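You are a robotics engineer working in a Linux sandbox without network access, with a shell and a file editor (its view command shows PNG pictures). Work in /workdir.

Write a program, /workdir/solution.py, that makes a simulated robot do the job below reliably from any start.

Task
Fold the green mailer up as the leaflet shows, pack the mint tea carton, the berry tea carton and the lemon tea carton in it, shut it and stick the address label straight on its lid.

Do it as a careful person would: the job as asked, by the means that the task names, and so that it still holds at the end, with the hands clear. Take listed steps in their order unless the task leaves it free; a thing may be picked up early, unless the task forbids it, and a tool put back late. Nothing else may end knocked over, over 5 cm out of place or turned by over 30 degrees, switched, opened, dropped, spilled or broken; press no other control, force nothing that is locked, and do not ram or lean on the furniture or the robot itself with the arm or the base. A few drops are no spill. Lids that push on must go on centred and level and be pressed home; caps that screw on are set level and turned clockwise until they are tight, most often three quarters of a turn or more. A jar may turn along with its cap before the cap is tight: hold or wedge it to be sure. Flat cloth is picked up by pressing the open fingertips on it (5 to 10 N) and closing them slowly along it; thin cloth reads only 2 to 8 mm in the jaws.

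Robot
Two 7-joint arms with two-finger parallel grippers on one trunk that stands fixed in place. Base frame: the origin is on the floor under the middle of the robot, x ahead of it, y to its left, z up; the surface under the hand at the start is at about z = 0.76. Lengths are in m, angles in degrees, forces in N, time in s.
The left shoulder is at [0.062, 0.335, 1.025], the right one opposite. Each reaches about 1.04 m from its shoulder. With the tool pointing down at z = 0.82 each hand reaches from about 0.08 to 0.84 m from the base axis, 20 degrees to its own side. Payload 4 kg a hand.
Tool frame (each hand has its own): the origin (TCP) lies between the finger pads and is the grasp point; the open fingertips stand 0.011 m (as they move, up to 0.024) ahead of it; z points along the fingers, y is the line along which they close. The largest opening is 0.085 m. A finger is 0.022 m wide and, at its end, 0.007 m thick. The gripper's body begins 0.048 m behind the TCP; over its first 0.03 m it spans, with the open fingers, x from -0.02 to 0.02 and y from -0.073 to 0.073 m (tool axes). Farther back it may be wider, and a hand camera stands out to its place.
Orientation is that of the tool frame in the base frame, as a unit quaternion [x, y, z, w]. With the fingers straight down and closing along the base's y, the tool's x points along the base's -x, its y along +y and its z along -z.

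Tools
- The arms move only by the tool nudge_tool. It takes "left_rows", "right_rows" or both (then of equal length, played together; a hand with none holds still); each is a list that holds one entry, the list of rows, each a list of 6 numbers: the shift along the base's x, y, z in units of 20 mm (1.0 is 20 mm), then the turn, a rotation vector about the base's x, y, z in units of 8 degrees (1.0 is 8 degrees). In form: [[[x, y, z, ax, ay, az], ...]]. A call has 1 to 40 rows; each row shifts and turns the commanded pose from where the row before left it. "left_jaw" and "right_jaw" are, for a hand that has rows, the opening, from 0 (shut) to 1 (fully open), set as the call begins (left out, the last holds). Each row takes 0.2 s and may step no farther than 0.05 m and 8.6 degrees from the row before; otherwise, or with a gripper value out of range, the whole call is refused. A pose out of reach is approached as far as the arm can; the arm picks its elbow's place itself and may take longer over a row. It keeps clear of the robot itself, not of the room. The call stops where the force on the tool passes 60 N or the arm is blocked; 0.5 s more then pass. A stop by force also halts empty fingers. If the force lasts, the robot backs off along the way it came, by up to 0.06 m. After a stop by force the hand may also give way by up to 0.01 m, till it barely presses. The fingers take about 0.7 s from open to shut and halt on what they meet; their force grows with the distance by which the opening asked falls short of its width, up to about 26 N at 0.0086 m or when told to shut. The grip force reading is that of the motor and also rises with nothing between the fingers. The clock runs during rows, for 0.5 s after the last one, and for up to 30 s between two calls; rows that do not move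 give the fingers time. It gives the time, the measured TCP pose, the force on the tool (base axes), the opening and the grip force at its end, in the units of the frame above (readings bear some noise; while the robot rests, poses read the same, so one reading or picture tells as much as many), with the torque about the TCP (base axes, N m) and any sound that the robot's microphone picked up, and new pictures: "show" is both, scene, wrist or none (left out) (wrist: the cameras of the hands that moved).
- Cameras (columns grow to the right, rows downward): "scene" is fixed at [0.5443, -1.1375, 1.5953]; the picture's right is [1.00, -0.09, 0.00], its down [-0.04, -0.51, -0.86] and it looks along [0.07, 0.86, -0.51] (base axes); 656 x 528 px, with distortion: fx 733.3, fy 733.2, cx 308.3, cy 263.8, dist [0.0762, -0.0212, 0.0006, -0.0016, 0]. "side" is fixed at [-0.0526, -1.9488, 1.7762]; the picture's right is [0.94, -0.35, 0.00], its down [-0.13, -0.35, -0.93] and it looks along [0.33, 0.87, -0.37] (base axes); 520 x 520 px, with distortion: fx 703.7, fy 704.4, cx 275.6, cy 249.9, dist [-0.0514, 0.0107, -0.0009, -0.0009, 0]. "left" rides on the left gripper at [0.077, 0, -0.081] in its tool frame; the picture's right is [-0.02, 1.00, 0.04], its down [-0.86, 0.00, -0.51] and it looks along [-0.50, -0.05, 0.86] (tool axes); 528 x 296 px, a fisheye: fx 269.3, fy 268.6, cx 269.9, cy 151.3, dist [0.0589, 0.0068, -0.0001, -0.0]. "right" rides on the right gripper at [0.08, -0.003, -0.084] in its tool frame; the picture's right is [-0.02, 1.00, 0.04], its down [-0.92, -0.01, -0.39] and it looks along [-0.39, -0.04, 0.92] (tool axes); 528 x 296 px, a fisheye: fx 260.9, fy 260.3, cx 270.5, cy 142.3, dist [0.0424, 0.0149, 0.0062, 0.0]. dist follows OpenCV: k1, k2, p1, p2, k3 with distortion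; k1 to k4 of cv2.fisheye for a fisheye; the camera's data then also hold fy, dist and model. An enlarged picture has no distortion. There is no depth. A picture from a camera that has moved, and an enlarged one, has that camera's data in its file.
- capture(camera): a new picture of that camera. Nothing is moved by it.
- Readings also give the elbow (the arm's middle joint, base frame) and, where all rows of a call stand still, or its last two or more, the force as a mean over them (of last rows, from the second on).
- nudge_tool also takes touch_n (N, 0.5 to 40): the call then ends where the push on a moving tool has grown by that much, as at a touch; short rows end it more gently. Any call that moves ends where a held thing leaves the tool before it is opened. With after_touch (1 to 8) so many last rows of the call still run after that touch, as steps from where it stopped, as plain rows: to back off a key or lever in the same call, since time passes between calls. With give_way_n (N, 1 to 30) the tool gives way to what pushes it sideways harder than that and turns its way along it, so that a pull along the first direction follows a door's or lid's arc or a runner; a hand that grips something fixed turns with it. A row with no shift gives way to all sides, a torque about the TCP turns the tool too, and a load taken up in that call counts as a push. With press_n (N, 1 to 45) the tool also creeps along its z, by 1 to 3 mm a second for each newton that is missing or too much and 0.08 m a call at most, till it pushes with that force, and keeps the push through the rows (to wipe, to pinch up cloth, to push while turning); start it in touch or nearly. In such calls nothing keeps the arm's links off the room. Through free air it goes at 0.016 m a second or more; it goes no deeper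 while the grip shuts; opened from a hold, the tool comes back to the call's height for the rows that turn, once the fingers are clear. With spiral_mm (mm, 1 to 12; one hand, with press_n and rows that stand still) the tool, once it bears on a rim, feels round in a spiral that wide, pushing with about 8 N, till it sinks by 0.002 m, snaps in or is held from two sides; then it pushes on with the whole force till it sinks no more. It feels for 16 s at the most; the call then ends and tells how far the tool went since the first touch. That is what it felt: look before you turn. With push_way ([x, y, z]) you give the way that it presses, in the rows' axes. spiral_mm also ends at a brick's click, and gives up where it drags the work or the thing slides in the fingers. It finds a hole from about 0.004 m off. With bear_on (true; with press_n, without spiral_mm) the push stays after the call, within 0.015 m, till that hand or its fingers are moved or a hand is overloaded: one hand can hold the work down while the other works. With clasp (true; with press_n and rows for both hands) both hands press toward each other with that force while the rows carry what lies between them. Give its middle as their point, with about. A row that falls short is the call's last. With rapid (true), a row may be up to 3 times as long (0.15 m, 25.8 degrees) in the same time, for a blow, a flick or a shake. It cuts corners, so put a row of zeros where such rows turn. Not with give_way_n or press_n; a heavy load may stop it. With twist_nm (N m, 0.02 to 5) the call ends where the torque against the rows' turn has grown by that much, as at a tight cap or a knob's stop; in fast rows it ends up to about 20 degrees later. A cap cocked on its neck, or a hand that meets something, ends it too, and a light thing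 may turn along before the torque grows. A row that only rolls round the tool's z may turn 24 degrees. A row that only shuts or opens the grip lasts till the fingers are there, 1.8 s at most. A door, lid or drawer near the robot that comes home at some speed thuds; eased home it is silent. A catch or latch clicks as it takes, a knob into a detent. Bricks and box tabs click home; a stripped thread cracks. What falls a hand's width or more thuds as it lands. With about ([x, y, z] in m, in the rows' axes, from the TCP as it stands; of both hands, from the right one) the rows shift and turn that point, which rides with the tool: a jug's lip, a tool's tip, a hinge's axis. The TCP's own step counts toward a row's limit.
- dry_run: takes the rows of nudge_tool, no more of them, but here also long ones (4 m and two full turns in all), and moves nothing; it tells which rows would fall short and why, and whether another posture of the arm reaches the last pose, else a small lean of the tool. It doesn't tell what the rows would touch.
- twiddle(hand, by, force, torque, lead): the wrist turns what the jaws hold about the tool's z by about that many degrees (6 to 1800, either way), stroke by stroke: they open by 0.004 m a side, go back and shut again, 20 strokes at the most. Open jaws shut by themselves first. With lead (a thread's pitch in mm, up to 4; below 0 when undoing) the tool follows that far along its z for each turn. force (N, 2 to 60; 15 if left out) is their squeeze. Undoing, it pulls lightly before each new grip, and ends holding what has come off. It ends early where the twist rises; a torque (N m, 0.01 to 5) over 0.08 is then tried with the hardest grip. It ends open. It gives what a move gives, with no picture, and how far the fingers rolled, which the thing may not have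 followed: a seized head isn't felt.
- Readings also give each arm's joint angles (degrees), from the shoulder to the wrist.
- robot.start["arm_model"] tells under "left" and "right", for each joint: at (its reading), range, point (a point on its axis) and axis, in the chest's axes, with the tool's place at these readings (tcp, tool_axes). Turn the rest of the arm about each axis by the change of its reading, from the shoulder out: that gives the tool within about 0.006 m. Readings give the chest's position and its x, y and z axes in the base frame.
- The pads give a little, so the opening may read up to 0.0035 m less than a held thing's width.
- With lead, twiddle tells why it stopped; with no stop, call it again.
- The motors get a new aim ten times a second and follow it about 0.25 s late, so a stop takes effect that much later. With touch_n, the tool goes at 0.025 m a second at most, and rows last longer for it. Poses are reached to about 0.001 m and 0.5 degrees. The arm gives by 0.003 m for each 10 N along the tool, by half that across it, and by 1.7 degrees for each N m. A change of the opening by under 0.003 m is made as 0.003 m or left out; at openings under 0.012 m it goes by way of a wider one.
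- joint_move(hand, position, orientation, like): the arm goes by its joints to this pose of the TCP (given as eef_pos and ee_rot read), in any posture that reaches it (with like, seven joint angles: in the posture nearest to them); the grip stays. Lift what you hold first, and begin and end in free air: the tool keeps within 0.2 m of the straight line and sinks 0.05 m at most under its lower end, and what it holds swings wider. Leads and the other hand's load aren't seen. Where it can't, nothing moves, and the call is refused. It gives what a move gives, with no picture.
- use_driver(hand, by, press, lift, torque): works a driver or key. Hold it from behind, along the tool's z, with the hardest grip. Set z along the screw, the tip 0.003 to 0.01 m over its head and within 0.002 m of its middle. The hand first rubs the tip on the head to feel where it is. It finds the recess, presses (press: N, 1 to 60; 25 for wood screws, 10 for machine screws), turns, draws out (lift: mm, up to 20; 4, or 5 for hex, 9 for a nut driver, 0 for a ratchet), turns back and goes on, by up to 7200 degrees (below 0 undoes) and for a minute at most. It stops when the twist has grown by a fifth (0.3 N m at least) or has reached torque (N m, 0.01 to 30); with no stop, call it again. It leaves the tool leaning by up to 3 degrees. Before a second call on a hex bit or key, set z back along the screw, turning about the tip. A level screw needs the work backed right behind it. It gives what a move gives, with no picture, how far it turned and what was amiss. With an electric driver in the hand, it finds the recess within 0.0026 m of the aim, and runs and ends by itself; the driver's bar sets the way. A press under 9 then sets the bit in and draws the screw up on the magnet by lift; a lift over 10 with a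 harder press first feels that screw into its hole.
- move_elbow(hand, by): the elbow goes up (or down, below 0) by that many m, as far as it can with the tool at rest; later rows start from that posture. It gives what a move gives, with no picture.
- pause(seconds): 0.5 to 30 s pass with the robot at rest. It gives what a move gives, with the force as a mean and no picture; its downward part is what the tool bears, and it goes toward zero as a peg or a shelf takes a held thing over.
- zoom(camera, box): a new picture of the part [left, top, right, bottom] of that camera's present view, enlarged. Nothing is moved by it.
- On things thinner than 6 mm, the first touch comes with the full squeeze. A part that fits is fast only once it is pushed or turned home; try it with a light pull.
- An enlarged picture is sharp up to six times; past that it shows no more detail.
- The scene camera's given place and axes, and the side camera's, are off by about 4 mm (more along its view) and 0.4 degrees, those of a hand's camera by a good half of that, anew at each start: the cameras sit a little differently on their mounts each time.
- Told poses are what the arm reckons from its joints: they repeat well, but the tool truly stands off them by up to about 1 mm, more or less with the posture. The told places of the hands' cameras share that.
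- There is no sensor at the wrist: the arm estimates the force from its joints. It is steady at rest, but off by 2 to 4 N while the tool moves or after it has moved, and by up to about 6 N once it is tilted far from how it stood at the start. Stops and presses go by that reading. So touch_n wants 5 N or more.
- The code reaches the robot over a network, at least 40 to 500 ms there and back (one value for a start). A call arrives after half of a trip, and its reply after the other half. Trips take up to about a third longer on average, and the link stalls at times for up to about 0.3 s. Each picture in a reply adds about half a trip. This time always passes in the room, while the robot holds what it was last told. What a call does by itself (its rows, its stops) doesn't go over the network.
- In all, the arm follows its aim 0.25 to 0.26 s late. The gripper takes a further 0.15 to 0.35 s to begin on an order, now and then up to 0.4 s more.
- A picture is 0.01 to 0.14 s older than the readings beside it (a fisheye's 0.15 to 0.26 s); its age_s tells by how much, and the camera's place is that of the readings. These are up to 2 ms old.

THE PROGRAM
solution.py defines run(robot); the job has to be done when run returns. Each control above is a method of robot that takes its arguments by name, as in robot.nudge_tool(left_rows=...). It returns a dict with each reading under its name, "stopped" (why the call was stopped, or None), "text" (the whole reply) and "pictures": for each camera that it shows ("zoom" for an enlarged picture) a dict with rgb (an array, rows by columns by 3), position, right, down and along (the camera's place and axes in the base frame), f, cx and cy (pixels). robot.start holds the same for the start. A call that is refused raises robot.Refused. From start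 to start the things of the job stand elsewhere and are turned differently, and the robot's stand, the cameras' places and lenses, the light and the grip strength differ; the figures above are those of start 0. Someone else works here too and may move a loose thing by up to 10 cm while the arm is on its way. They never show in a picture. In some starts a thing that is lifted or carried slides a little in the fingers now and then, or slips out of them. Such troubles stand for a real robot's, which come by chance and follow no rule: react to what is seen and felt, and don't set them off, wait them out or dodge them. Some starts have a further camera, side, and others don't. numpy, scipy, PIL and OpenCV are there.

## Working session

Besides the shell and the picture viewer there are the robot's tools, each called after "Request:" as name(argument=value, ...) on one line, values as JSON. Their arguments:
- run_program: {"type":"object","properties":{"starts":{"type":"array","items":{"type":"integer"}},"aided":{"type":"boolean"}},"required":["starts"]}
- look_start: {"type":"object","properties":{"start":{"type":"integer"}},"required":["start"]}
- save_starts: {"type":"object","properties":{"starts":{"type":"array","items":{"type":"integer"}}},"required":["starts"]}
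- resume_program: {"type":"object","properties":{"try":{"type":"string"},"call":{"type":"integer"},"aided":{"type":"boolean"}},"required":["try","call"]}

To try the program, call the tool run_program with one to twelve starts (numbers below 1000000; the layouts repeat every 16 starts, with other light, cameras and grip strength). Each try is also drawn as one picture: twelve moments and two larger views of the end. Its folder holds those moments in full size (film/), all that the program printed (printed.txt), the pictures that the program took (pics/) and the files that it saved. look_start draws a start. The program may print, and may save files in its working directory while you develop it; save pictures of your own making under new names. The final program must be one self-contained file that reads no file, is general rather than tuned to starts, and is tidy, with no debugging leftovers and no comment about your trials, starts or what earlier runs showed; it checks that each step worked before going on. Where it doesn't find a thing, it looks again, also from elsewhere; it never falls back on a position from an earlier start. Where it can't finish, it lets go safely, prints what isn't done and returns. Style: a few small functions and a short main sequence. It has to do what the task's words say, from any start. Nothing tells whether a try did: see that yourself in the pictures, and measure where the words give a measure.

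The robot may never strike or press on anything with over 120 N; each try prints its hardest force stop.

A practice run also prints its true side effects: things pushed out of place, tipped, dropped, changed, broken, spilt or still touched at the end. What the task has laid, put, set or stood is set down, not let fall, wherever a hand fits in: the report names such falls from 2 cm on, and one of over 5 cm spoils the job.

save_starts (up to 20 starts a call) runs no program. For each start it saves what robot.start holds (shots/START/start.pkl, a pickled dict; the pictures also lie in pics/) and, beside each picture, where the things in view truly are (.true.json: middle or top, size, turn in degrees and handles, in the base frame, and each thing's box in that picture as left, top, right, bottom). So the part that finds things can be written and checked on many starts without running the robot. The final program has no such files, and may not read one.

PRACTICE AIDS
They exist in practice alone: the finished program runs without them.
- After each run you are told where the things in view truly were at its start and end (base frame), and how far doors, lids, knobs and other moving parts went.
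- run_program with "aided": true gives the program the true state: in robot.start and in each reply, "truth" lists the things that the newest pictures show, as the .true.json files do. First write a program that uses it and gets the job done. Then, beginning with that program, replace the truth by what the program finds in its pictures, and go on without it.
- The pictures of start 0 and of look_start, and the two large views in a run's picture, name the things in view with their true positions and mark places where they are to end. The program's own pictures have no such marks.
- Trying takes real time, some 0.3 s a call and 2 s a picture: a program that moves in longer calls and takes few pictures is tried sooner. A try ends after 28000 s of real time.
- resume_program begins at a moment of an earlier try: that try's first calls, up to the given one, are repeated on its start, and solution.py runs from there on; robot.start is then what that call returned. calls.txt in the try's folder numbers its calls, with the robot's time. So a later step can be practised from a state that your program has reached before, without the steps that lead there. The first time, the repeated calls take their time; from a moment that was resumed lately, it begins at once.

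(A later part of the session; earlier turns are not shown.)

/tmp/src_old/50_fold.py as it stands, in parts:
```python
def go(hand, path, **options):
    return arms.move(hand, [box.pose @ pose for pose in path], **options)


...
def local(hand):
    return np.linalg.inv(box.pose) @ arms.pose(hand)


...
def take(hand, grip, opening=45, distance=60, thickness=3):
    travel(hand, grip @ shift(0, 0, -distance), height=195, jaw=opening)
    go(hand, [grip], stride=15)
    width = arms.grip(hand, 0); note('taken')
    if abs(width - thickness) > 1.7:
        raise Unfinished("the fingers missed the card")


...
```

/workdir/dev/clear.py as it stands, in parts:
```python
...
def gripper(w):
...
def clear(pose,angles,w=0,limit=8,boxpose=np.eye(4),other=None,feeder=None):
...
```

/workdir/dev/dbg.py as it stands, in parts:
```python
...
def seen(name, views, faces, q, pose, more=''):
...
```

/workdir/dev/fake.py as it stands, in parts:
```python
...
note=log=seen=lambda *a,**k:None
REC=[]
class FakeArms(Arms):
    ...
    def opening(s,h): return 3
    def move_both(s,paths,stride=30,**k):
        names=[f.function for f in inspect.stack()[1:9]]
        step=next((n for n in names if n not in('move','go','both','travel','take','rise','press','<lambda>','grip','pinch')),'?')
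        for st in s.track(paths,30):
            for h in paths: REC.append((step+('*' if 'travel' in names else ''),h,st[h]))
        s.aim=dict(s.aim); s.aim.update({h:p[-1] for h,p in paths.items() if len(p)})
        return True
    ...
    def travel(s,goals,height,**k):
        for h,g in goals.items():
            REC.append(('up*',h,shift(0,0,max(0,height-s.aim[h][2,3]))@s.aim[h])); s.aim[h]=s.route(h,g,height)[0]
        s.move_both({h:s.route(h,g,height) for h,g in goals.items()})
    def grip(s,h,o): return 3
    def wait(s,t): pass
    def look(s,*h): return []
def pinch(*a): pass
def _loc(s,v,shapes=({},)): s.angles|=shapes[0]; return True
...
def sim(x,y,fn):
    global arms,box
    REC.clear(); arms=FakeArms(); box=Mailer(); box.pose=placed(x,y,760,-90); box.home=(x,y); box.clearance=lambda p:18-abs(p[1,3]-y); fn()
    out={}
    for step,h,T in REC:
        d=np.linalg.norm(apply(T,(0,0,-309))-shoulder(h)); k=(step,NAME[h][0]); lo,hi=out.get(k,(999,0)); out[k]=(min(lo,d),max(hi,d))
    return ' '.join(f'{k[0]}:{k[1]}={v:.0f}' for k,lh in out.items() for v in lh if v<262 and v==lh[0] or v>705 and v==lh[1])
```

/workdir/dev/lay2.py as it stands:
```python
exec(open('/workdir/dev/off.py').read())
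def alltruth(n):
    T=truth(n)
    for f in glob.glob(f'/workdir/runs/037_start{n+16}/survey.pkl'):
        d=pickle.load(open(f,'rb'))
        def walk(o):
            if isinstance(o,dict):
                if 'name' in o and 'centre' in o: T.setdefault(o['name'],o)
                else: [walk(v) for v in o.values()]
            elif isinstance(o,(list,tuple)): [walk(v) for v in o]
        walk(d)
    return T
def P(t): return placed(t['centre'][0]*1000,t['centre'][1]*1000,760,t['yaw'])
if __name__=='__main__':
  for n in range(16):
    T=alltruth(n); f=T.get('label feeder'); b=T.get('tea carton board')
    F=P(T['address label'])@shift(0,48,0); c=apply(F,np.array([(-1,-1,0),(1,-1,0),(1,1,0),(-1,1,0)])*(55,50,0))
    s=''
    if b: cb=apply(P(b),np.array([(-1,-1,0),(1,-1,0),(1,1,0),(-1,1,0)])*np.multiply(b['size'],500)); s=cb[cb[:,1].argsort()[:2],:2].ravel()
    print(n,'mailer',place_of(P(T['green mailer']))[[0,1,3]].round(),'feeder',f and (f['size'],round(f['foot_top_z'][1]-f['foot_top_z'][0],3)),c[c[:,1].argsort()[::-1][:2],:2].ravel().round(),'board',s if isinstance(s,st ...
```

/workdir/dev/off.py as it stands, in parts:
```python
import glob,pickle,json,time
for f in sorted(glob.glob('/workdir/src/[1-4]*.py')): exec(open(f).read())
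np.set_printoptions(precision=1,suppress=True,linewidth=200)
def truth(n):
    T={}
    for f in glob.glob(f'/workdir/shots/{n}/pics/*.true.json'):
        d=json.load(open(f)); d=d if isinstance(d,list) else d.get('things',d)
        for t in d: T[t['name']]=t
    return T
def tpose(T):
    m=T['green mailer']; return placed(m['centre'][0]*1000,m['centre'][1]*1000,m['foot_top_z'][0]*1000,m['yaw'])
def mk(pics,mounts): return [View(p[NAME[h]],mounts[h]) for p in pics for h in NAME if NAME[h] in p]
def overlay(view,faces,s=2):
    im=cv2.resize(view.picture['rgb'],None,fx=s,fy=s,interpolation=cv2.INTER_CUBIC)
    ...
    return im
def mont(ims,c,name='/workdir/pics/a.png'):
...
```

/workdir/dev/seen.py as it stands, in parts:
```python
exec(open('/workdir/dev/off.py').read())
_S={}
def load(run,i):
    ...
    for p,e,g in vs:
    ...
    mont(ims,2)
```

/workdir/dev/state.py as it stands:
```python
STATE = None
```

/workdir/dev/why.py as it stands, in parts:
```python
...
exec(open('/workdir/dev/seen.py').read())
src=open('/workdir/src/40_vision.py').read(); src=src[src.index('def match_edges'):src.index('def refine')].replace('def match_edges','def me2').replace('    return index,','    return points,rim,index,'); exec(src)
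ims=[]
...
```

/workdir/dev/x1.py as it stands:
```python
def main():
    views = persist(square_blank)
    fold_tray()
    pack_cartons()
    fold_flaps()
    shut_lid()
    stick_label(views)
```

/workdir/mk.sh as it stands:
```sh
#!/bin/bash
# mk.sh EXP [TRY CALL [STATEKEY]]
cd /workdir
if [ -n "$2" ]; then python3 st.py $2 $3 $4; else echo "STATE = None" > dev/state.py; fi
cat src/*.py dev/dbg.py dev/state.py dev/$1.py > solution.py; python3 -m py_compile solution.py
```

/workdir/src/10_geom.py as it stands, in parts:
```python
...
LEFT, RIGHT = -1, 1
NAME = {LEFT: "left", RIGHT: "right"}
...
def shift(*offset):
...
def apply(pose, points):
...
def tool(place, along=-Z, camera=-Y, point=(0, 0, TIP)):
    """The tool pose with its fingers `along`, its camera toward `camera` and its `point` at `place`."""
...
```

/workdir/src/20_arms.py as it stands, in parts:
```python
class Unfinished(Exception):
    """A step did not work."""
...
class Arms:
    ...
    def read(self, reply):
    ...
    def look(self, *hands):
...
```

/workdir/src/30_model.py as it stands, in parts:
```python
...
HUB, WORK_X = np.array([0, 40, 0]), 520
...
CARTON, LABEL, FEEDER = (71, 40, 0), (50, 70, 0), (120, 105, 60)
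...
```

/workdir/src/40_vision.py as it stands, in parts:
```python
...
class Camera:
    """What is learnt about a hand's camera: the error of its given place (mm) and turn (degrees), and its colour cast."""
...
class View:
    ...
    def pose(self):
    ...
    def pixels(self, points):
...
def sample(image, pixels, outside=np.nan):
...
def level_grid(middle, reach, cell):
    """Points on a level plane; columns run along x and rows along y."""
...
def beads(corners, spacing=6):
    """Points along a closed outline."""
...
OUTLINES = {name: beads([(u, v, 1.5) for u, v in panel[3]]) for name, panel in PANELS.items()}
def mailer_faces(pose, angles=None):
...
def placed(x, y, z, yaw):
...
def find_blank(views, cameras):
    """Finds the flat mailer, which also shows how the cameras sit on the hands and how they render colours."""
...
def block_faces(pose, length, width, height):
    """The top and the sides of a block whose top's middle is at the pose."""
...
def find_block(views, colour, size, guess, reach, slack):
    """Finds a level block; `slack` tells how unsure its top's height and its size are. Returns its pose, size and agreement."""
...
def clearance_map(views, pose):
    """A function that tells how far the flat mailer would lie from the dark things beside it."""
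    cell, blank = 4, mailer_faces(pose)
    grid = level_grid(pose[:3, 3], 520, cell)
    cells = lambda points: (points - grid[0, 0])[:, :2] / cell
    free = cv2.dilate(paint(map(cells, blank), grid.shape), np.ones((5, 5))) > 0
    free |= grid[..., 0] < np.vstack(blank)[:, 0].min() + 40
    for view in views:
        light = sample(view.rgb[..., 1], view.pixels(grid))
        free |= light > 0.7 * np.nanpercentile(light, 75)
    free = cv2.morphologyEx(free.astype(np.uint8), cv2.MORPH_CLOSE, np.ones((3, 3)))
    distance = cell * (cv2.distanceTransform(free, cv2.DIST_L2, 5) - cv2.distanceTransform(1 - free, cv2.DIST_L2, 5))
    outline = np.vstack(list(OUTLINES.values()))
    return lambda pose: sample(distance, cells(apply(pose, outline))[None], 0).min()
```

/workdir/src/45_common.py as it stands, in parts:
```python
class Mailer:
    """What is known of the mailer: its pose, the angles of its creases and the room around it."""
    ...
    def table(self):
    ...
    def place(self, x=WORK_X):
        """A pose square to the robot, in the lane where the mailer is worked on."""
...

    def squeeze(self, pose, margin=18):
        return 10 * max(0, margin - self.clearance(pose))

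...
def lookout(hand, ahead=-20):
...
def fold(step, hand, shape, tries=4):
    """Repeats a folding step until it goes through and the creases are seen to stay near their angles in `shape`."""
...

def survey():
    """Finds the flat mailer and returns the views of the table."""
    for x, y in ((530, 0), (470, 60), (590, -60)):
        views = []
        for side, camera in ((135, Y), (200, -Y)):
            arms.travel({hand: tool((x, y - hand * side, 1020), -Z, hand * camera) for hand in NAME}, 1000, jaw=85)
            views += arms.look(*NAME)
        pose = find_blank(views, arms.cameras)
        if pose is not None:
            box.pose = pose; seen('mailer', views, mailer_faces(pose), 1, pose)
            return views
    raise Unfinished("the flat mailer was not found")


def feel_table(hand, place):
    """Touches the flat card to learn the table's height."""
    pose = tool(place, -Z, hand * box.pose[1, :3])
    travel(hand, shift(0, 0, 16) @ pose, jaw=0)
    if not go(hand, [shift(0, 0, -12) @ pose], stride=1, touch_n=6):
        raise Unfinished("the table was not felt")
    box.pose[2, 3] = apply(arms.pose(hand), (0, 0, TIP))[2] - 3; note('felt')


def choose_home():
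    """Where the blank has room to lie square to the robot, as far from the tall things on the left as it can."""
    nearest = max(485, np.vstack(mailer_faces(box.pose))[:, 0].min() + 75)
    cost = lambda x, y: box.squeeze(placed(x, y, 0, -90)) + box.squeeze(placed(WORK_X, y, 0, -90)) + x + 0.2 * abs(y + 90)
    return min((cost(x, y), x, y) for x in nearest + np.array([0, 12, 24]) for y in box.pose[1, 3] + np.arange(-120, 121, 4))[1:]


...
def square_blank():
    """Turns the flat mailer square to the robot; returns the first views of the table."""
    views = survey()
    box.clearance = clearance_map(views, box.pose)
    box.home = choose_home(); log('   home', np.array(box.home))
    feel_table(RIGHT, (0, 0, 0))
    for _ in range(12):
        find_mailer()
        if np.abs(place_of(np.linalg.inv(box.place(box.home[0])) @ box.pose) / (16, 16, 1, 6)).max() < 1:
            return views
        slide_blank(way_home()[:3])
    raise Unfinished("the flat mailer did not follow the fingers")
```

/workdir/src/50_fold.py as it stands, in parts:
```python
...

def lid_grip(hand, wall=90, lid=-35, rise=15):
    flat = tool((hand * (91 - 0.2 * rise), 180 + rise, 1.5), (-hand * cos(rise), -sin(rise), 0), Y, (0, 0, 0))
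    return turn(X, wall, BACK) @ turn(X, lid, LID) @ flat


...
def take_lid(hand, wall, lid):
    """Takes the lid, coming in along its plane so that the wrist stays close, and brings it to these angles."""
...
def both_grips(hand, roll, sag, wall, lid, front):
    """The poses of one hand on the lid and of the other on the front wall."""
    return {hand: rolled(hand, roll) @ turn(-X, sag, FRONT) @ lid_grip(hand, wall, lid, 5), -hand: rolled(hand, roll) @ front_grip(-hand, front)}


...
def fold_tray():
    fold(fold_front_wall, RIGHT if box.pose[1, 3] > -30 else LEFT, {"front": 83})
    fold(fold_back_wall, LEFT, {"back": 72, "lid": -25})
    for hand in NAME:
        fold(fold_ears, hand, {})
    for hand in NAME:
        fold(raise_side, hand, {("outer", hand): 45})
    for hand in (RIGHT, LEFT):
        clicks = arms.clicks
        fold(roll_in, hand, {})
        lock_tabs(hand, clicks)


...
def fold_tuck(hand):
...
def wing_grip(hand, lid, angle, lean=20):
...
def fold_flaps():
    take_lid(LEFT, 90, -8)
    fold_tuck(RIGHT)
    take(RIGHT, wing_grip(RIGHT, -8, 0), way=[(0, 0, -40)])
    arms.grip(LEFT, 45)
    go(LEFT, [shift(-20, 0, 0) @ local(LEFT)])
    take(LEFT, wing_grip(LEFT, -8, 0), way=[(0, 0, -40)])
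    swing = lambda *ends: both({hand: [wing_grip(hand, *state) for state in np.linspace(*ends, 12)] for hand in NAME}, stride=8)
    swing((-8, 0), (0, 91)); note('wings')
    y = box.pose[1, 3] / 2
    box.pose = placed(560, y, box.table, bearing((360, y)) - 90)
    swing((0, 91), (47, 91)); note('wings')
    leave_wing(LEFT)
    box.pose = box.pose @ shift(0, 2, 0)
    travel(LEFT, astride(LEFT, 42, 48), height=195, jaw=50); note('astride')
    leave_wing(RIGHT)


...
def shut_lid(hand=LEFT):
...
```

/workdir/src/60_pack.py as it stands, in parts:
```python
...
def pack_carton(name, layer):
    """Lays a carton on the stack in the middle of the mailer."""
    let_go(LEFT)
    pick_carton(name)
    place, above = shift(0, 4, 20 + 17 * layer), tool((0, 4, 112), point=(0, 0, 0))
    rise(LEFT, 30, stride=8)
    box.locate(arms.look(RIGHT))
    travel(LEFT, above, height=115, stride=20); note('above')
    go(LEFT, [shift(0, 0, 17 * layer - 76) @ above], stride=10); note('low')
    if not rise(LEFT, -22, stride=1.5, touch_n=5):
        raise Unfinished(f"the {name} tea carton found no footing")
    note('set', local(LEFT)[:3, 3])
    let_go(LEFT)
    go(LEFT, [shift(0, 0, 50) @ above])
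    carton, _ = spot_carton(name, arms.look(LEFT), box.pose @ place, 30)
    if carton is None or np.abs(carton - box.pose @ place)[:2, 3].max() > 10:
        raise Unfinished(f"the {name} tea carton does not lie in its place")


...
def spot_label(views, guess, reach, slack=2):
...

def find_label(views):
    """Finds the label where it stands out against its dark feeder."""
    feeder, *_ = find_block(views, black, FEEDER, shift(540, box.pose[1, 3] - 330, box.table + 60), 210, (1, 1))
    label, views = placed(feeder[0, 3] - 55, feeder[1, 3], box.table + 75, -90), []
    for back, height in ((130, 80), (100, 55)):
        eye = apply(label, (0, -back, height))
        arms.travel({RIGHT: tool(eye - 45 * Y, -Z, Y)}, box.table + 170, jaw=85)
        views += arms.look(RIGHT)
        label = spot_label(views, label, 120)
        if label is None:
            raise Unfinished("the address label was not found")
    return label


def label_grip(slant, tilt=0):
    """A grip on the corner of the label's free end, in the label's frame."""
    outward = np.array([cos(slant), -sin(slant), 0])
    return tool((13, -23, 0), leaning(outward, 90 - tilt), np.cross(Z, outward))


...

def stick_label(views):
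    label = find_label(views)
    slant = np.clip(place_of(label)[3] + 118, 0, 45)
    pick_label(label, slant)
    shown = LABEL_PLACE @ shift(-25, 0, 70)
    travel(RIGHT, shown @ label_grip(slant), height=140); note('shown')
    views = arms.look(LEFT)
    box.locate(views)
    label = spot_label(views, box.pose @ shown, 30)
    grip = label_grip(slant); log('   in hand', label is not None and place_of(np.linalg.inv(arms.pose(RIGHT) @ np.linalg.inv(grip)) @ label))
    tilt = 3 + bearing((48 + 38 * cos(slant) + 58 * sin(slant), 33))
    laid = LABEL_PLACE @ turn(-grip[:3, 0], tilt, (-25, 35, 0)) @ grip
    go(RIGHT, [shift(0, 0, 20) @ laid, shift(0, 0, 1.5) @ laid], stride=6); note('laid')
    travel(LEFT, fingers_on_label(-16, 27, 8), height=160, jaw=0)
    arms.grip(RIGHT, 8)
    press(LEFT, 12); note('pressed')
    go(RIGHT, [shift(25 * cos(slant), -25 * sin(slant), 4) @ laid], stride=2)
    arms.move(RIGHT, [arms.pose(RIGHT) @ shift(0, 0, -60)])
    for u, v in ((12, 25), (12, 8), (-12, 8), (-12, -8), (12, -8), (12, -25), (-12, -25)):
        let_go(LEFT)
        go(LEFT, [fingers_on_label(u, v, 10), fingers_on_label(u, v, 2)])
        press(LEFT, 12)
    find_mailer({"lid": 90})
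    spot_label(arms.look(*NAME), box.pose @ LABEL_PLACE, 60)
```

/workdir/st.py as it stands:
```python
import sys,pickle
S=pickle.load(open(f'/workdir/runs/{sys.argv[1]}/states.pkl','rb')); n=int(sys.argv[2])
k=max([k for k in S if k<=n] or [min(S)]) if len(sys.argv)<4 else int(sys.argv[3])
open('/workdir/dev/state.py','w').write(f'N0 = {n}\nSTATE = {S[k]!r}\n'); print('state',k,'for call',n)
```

```bash
cd /workdir && python3 - <<'E'
s=open('src/50_fold.py').read()
s=s.replace("fold(fold_back_wall, LEFT,","fold(fold_back_wall, RIGHT,").replace("for hand in (RIGHT, LEFT):\n        clicks","for hand in NAME:\n        clicks")
s=s.replace('''    take_lid(LEFT, 90, -8)
    fold_tuck(RIGHT)
    take(RIGHT, wing_grip(RIGHT, -8, 0), way=[(0, 0, -40)])
    arms.grip(LEFT, 45)
    go(LEFT, [shift(-20, 0, 0) @ local(LEFT)])
    take(LEFT, wing_grip(LEFT, -8, 0), way=[(0, 0, -40)])
''','''    take_lid(RIGHT, 90, -8)
    fold_tuck(LEFT)
    take(LEFT, wing_grip(LEFT, -8, 0), way=[(0, 0, -40)])
    arms.grip(RIGHT, 45)
    go(RIGHT, [shift(20, 0, 0) @ local(RIGHT)])
    take(RIGHT, wing_grip(RIGHT, -8, 0), way=[(0, 0, -40)])
''')
open('src/50_fold.py','w').write(s)
s=open('src/60_pack.py').read()
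s=s.replace('''    travel(LEFT, above, height=115, stride=20); note('above')
    go(LEFT, [shift(0, 0, 17 * layer - 76) @ above], stride=10); note('low')''','''    travel(LEFT, shift(-235, 0, -57) @ above, height=55, stride=20); note('beside')
    go(LEFT, [shift(-170, 0, 0) @ above, above, shift(0, 0, 17 * layer - 76) @ above], stride=14); note('low')''')
open('src/60_pack.py','w').write(s)
s=open('dev/fake.py').read()
s=s.replace("def move_both(s,paths,stride=30,**k):\n","def move_both(s,paths,stride=30,**k):\n        if k.get('jaw') is not None: JAW.update(dict.fromkeys(paths,k['jaw']))\n")
s=s.replace("h,st[h]))","h,st[h])); JW.append(JAW[h])").replace("@s.aim[h])); s.aim","@s.aim[h])); JW.append(JAW[h]); s.aim").replace("REC=[]","REC=[]; JW=[]; JAW={1:85,-1:85}").replace("REC.clear();","REC.clear(); JW.clear();")
s=s.replace("def grip(s,h,o): return 3","def grip(s,h,o): JAW[h]=o; return 3").replace("def pinch(*a): pass","def pinch(h,*a): JAW[h]=3")
open('dev/fake.py','w').write(s)
E
cat > /tmp/f.py <<'E'
exec(open('/workdir/dev/clear.py').read())
exec(open('/workdir/dev/fake.py').read())
def a(): fold_tray(); fold_flaps(); shut_lid()
for y in (-133,-90,0,60,108): print(y,sim(485 if y<100 else 520,y,a))
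sim(485,0,a); far={}
for (st,h,T),w in zip(REC,JW):
    W=apply(T,np.vstack(list(gripper(round(w)).values()))[::3]); W=W[W[:,2]<760+82]
    if h==RIGHT and len(W):
        i=W[:,1].argmin()
        if -W[i,1]>far.get(st,[0])[0]: far[st]=[round(-W[i,1]),round(W[i,0])]
print(far)
E
python3 /tmp/f.py
```

```text
-133 fold_ears:l=722 take_lid*:r=720 take_lid:r=720
-90 fold_ears:l=710 take_lid*:r=709 take_lid:r=709
0 
60 fold_ears:r=710
108 fold_ears:r=710
{'lift_front_edge*': [46, 380], 'lift_front_edge': [46, 392], 'push_front_wall*': [45, 234], 'push_front_wall': [79, 252], 'fold_back_wall': [242, 631], 'bend_back': [423, 487], 'let_go': [293, 631], 'take_front*': [79, 422], 'take_front': [89, 443], 'fold_ears': [177, 623], 'fold_ears*': [164, 626], 'raise_side': [302, 507], 'raise_side*': [286, 511], 'take_lid': [207, 636], 'hold_square': [229, 618], 'roll_in*': [269, 503], 'roll_in': [300, 512], 'seat_tabs': [143, 495], 'lock_tabs*': [102, 531], 'fold_flaps': [94, 405], 'pin_box': [107, 565]}
```

```bash
cd /workdir && cat > /tmp/f.py <<'E'
exec(open('/workdir/dev/clear.py').read())
exec(open('/workdir/dev/fake.py').read())
def a(): fold_tray(); fold_flaps(); shut_lid()
sim(485,0,a); far={}
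for n,((st,h,T),w) in enumerate(zip(REC,JW)):
  if h==RIGHT:
    for part,pts in gripper(round(w)).items():
      W=apply(T,pts)-(0,0,760)
      for lim in (200,245):
        V=W[W[:,1]<-lim]
        if len(V) and V[:,2].min()<far.get((st,lim),[86])[0]: i=V[:,2].argmin(); far[st,lim]=[round(V[i,2]),part,V[i,:2].round(),(T[:3,3]-(0,0,760)).round()]
for k,v in far.items(): print(k,*v)
E
python3 /tmp/f.py
```

```text
('fold_back_wall', 200) 66 smallbox [ 603. -201.] [620. -90. 118.]
('bend_back', 200) 47 smallbox [ 501. -201.] [482. -90.  98.]
('bend_back', 245) 66 body [ 481. -247.] [482. -90.  98.]
('fold_back_wall', 245) 82 body [ 631. -246.] [620. -90. 118.]
('let_go', 200) 63 smallbox [ 601. -201.] [ 619. -104.  115.]
('let_go', 245) 76 finger [ 520. -245.] [ 513. -220.  100.]
('raise_side', 200) 50 pad [ 509. -210.] [ 516. -206.   86.]
('raise_side*', 200) 78 pad [ 509. -273.] [ 516. -269.  115.]
('raise_side*', 245) 78 pad [ 509. -273.] [ 516. -269.  115.]
('raise_side', 245) 64 finger [ 512. -253.] [ 516. -239.  100.]
('take_lid', 200) 81 smallbox [ 636. -207.] [ 645. -103.  119.]
('hold_square', 200) 74 smallbox [ 616. -201.] [618. -88. 112.]
('roll_in*', 200) 73 pad [ 502. -251.] [ 511. -234.  114.]
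('roll_in*', 245) 73 pad [ 502. -251.] [ 511. -234.  114.]
('roll_in', 200) 45 pad [ 508. -223.] [ 516. -206.   86.]
('roll_in', 245) 58 finger [ 513. -245.] [ 516. -206.   86.]
```

```bash
cd /workdir && python3 - <<'E'
s=open('src/50_fold.py').read()
s=s.replace("lid_grip(hand, wall, lid, 5)","lid_grip(hand, wall, lid)").replace("def lid_grip(hand, wall=90, lid=-35, rise=15):","def lid_grip(hand, wall=90, lid=-35, rise=12):")
open('src/50_fold.py','w').write(s)
s=open('src/40_vision.py').read()
s=s.replace('''    outline = np.vstack(list(OUTLINES.values()))
    return lambda pose: sample(distance, cells(apply(pose, outline))[None], 0).min()''','''    return lambda points: sample(distance, cells(points)[None], 0).min()''').replace("tells how far the flat mailer would lie from the dark things beside it","tells how far points lie from the dark things beside the flat mailer")
open('src/40_vision.py','w').write(s)
s=open('src/45_common.py').read()
s=s.replace('''    def squeeze(self, pose, margin=18):
        return 10 * max(0, margin - self.clearance(pose))''','''    def squeeze(self, pose, margin=18, more=()):
        """The cost of a pose in which the blank, or `more` points that go with it, come close to other things."""
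        return 10 * max(0, margin - self.clearance(apply(pose, np.vstack([*OUTLINES.values(), *more]))))''')
s=s.replace('''    """Where the blank has room to lie square to the robot, as far from the tall things on the left as it can."""''','''    """Where the blank has room to lie square to the robot, and the right hand has room beside it."""
    aisle = [(240, v, 0) for v in range(-55, 180, 6)]''')
s=s.replace("box.squeeze(placed(x, y, 0, -90)) + box.squeeze(placed(WORK_X, y, 0, -90)) + x + 0.2 * abs(y + 90)","sum(box.squeeze(placed(ahead, y, 0, -90), 25, aisle) for ahead in (x, WORK_X)) + 4 * x + abs(y)")
s=s.replace("np.arange(-120, 121, 4)","np.arange(-120, 121, 2)")
open('src/45_common.py','w').write(s)
E
cat > /tmp/h.py <<'E'
exec(open('/workdir/dev/lay2.py').read().split("if __name__")[0])
from scipy.spatial import cKDTree
for n in range(12):
    d=pickle.load(open(f'/workdir/runs/037_start{n+16}/survey.pkl','rb')); cams={h:Camera() for h in NAME}; views=mk([d['a'],d['b']],cams)
    box=Mailer(); box.pose=find_blank(views,cams); box.clearance=clearance_map(views,box.pose); box.home=choose_home(); T=alltruth(n)
    sq=np.array([(-1,-1,0),(1,-1,0),(1,1,0),(-1,1,0)]); F=apply(P(T['address label'])@shift(0,48,0),beads(sq*(55,50,0),2)); b=T['tea carton board']; B=apply(P(b),beads(sq*np.multiply(b['size'],500),2))
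    O=np.vstack(mailer_faces(box.place())+mailer_faces(box.place(box.home[0])))[:,:2]
    print(n,np.round(box.home),'board %.0f feeder %.0f lateral %.0f'%(cKDTree(O).query(B[:,:2])[0].min(),cKDTree(O).query(F[:,:2])[0].min(),box.home[1]-F[:,1].max()))
E
python3 /tmp/h.py; python3 /tmp/f.py | grep -E "bend|fold_back|hold|take_lid"; cat > /tmp/g.py <<'E'
exec(open('/workdir/dev/fake.py').read())
def a(): fold_tray(); fold_flaps(); shut_lid()
for x,y in ((485,-133),(510,-50),(485,0),(520,125)): print(y,sim(x,y,a))
E
python3 /tmp/g.py
```

```text
Traceback (most recent call last):
  File "/tmp/h.py", line 4, in <module>
    d=pickle.load(open(f'/workdir/runs/037_start{n+16}/survey.pkl','rb')); cams={h:Camera() for h in NAME}; views=mk([d['a'],d['b']],cams)
                  ~~~~^^^^^^^^^^^^^^^^^^^^^^^^^^^^^^^^^^^^^^^^^^^^^^^^^^
FileNotFoundError: [Errno 2] No such file or directory: '/workdir/runs/037_start16/survey.pkl'
Traceback (most recent call last):
  File "/tmp/f.py", line 4, in <module>
    sim(485,0,a); far={}
    ~~~^^^^^^^^^
  File "<string>", line 35, in sim
  File "/tmp/f.py", line 3, in a
    def a(): fold_tray(); fold_flaps(); shut_lid()
             ~~~~~~~~~^^
  File "<string>", line 221, in fold_tray
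  File "<string>", line 132, in fold
  File "<string>", line 122, in fold_ears
  File "<string>", line 122, in <lambda>
  File "<string>", line 20, in squeeze
  File "<string>", line 35, in <lambda>
IndexError: index 3 is out of bounds for axis 1 with size 3
Traceback (most recent call last):
  File "/tmp/g.py", line 3, in <module>
    for x,y in ((485,-133),(510,-50),(485,0),(520,125)): print(y,sim(x,y,a))
                                                                 ~~~^^^^^^^
  File "<string>", line 35, in sim
  File "/tmp/g.py", line 2, in a
    def a(): fold_tray(); fold_flaps(); shut_lid()
             ~~~~~~~~~^^
  File "<string>", line 221, in fold_tray
  File "<string>", line 132, in fold
  File "<string>", line 122, in fold_ears
  File "<string>", line 122, in <lambda>
  File "<string>", line 20, in squeeze
  File "<string>", line 35, in <lambda>
IndexError: index 3 is out of bounds for axis 1 with size 3
```

```bash
cd /workdir && sed -i 's/box.clearance=lambda p:18-abs(p\[1,3\]-y)/box.clearance=lambda p:18-abs(p[:,1].mean()-y)/' dev/fake.py && sed -i 's/for n in range(12)/for n in [n for n in range(12) if glob.glob(f"\/workdir\/runs\/037_start{n+16}\/survey.pkl")]/' /tmp/h.py && python3 /tmp/h.py; python3 /tmp/f.py | grep -E "bend|fold_back|hold|take_lid"; python3 /tmp/g.py
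```

```text
1 [485. -79.] board 23 feeder 58 lateral 285
4 [485.  -1.] board 42 feeder 48 lateral 277
5 [485.  48.] board 16 feeder 34 lateral 262
6 [485. -83.] board 1 feeder 72 lateral 290
7 [485.   0.] board 73 feeder 75 lateral 304
10 [526.   0.] board 61 feeder 67 lateral 293
('fold_back_wall*', 200) 81 knuckle [ 703. -224.] [ 687. -142.  116.]
('fold_back_wall', 200) 72 knuckle [ 698. -203.] [ 682. -121.  108.]
('bend_back', 200) 68 smallbox [ 501. -203.] [483. -89. 105.]
('bend_back', 245) 84 body [ 647. -246.] [623. -89. 108.]
('take_lid', 200) 74 smallbox [ 630. -206.] [ 642. -103.  117.]
('hold_square', 200) 67 smallbox [ 611. -203.] [616. -89. 109.]
-133 fold_back_wall*:r=725 fold_back_wall:r=724 fold_ears:l=722 take_lid*:r=710 take_lid:r=710
-50 fold_back_wall*:r=728 fold_back_wall:r=728 bend_back:r=708 fold_ears:l=710
0 
125 fold_back_wall*:r=716 fold_back_wall:r=715 bend_back:r=713 fold_ears:r=716
```

```bash
cd /workdir && cat > /tmp/h2.py <<'E'
exec(open('/workdir/dev/lay2.py').read().split("if __name__")[0])
n=6;ims=[]
d=pickle.load(open(f'/workdir/runs/037_start{n+16}/survey.pkl','rb')); cams={h:Camera() for h in NAME}; views=mk([d['a'],d['b']],cams); print([v.given[:3,3].round() for v in mk([d[k] for k in 'abcd'],cams)])
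box=Mailer(); box.pose=find_blank(views,cams); box.clearance=clearance_map(views,box.pose)
G=level_grid(box.pose[:3,3],400,2.5); C=np.array([[box.clearance(p[None]) for p in r[::4]] for r in G[::4]])
for v in views:
    im=np.uint8(sample(v.raw,v.pixels(G),0)); m=cv2.resize(np.uint8(C<0),im.shape[1::-1]); cv2.drawContours(im,cv2.findContours(m,1,1)[0],-1,(255,0,0)); ims.append(im)
mont(ims,4)
E
python3 /tmp/h2.py
```

```text
[array([ 319.,  195., 1162.]), array([ 322., -185., 1164.]), array([ 576.,  281., 1122.]), array([ 565., -278., 1123.]), array([ 555.,  252., 1162.]), array([ 565., -254., 1166.]), array([583., 314., 998.]), array([ 548., -385.,  992.])]
```

View /workdir/pics/a.png

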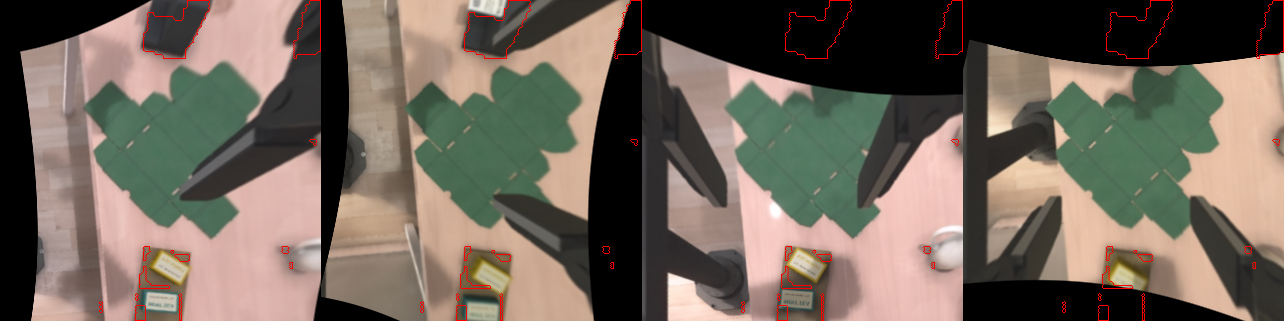

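```bash
cd /workdir && python3 - <<'E'
s=open('src/40_vision.py').read()
s=s.replace('''    free = cv2.morphologyEx(free.astype(np.uint8), cv2.MORPH_CLOSE, np.ones((3, 3)))
''','''    free = cv2.morphologyEx(cv2.morphologyEx(np.uint8(free), cv2.MORPH_CLOSE, np.ones((3, 3))), cv2.MORPH_OPEN, np.ones((25, 25)))
''')
open('src/40_vision.py','w').write(s)
E
sed -i "s/\[d\['a'\],d\['b'\]\]/[d['b'],d['c']]/" /tmp/h.py; python3 /tmp/h.py; cat >> /tmp/h.py <<'E'
exec(open('/workdir/dev/seen.py').read())
for n in (0,1,4,9):
    _,views,_,pose,_,_=load(f'052_start{n+16}',0); box=Mailer(); box.pose=pose; box.clearance=clearance_map(views,box.pose); box.home=choose_home(); T=alltruth(n)
    F=apply(P(T['address label'])@shift(0,48,0),beads(sq*(55,50,0),2)); b=T['tea carton board']; B=apply(P(b),beads(sq*np.multiply(b['size'],500),2))
    O=np.vstack(mailer_faces(box.place())+mailer_faces(box.place(box.home[0])))[:,:2]
    print(n,np.round(box.home),'board %.0f feeder %.0f lateral %.0f'%(cKDTree(O).query(B[:,:2])[0].min(),cKDTree(O).query(F[:,:2])[0].min(),box.home[1]-F[:,1].max()))
E
python3 /tmp/h.py | tail -4
```

```text
1 [ 485. -100.] board 43 feeder 39 lateral 265
4 [485.  -1.] board 42 feeder 48 lateral 277
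5 [485.  49.] board 15 feeder 35 lateral 264
6 [ 485. -110.] board 1 feeder 46 lateral 263
7 [485.   0.] board 73 feeder 75 lateral 304
10 [527.   1.] board 60 feeder 67 lateral 293
0 [507.  71.] board 39 feeder 38 lateral 267
1 [485. -75.] board 19 feeder 62 lateral 289
4 [485.  -1.] board 42 feeder 48 lateral 277
9 [485.  49.] board 18 feeder 41 lateral 270
```

```bash
cd /workdir && python3 - <<'E'
s=open('src/45_common.py').read()
s=s.replace("aisle = [(240, v, 0)","aisle = [(225, v, 0)")
a=s.index("def survey():"); b=s.index("def feel_table")
s=s[:a]+'''def surveys():
    """Yields sets of views of the whole table, each from other places."""
    for x, y in ((530, 0), (470, 60), (590, -60)):
        views = []
        for side, camera in ((135, Y), (200, -Y)):
            arms.travel({hand: tool((x, y - hand * side, 1020), -Z, hand * camera) for hand in NAME}, 1000, jaw=85)
            views += arms.look(*NAME)
        yield views


def survey_blank():
    """Finds the flat mailer and the free room around it."""
    for views in surveys():
        pose = find_blank(views, arms.cameras)
        if pose is not None:
            box.pose, box.clearance = pose, clearance_map(views, pose); seen('mailer', views, mailer_faces(pose), 1, pose)
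            return
    raise Unfinished("the flat mailer was not found")


'''+s[b:]
s=s.replace('''    """Turns the flat mailer square to the robot; returns the first views of the table."""
    views = survey()
    box.clearance = clearance_map(views, box.pose)
''','''    """Turns the flat mailer square to the robot."""
    survey_blank()
''').replace("            return views\n","            return\n")
open('src/45_common.py','w').write(s)
s=open('src/60_pack.py').read()
a=s.index("def find_label(views):"); b=s.index("def label_grip")
s=s[:a]+'''def find_label():
    """Finds the label from where it stands out against its dark feeder."""
    for views in surveys():
        feeder, size, q = find_block(views, black, FEEDER, shift(540, box.home[1] - 340, box.table + 60), 210, (1, 1))
        seen('label feeder', views, block_faces(feeder, *size, 60), q, feeder, size)
        label, views = placed(feeder[0, 3] - 55, feeder[1, 3], box.table + 75, -90), []
        for back, height in ((130, 80), (100, 55)):
            if label is not None:
                arms.travel({RIGHT: tool(apply(label, (0, -back, height)) - 45 * Y, -Z, Y)}, box.table + 170)
                views += arms.look(RIGHT)
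                label = spot_label(views, label, 120)
        if label is not None:
            return label
    raise Unfinished("the address label was not found")


'''+s[b:]
s=s.replace("def stick_label(views):\n    label = find_label(views)","def stick_label():\n    label = find_label()\n    arms.travel({LEFT: lookout(LEFT)}, box.table + 215)")
open('src/60_pack.py','w').write(s)
s=open('dev/x1.py').read().replace("views = persist","persist").replace("stick_label(views)","stick_label()")
open('dev/x1.py','w').write(s)
E
./mk.sh x1
```

```text
(no output)
```

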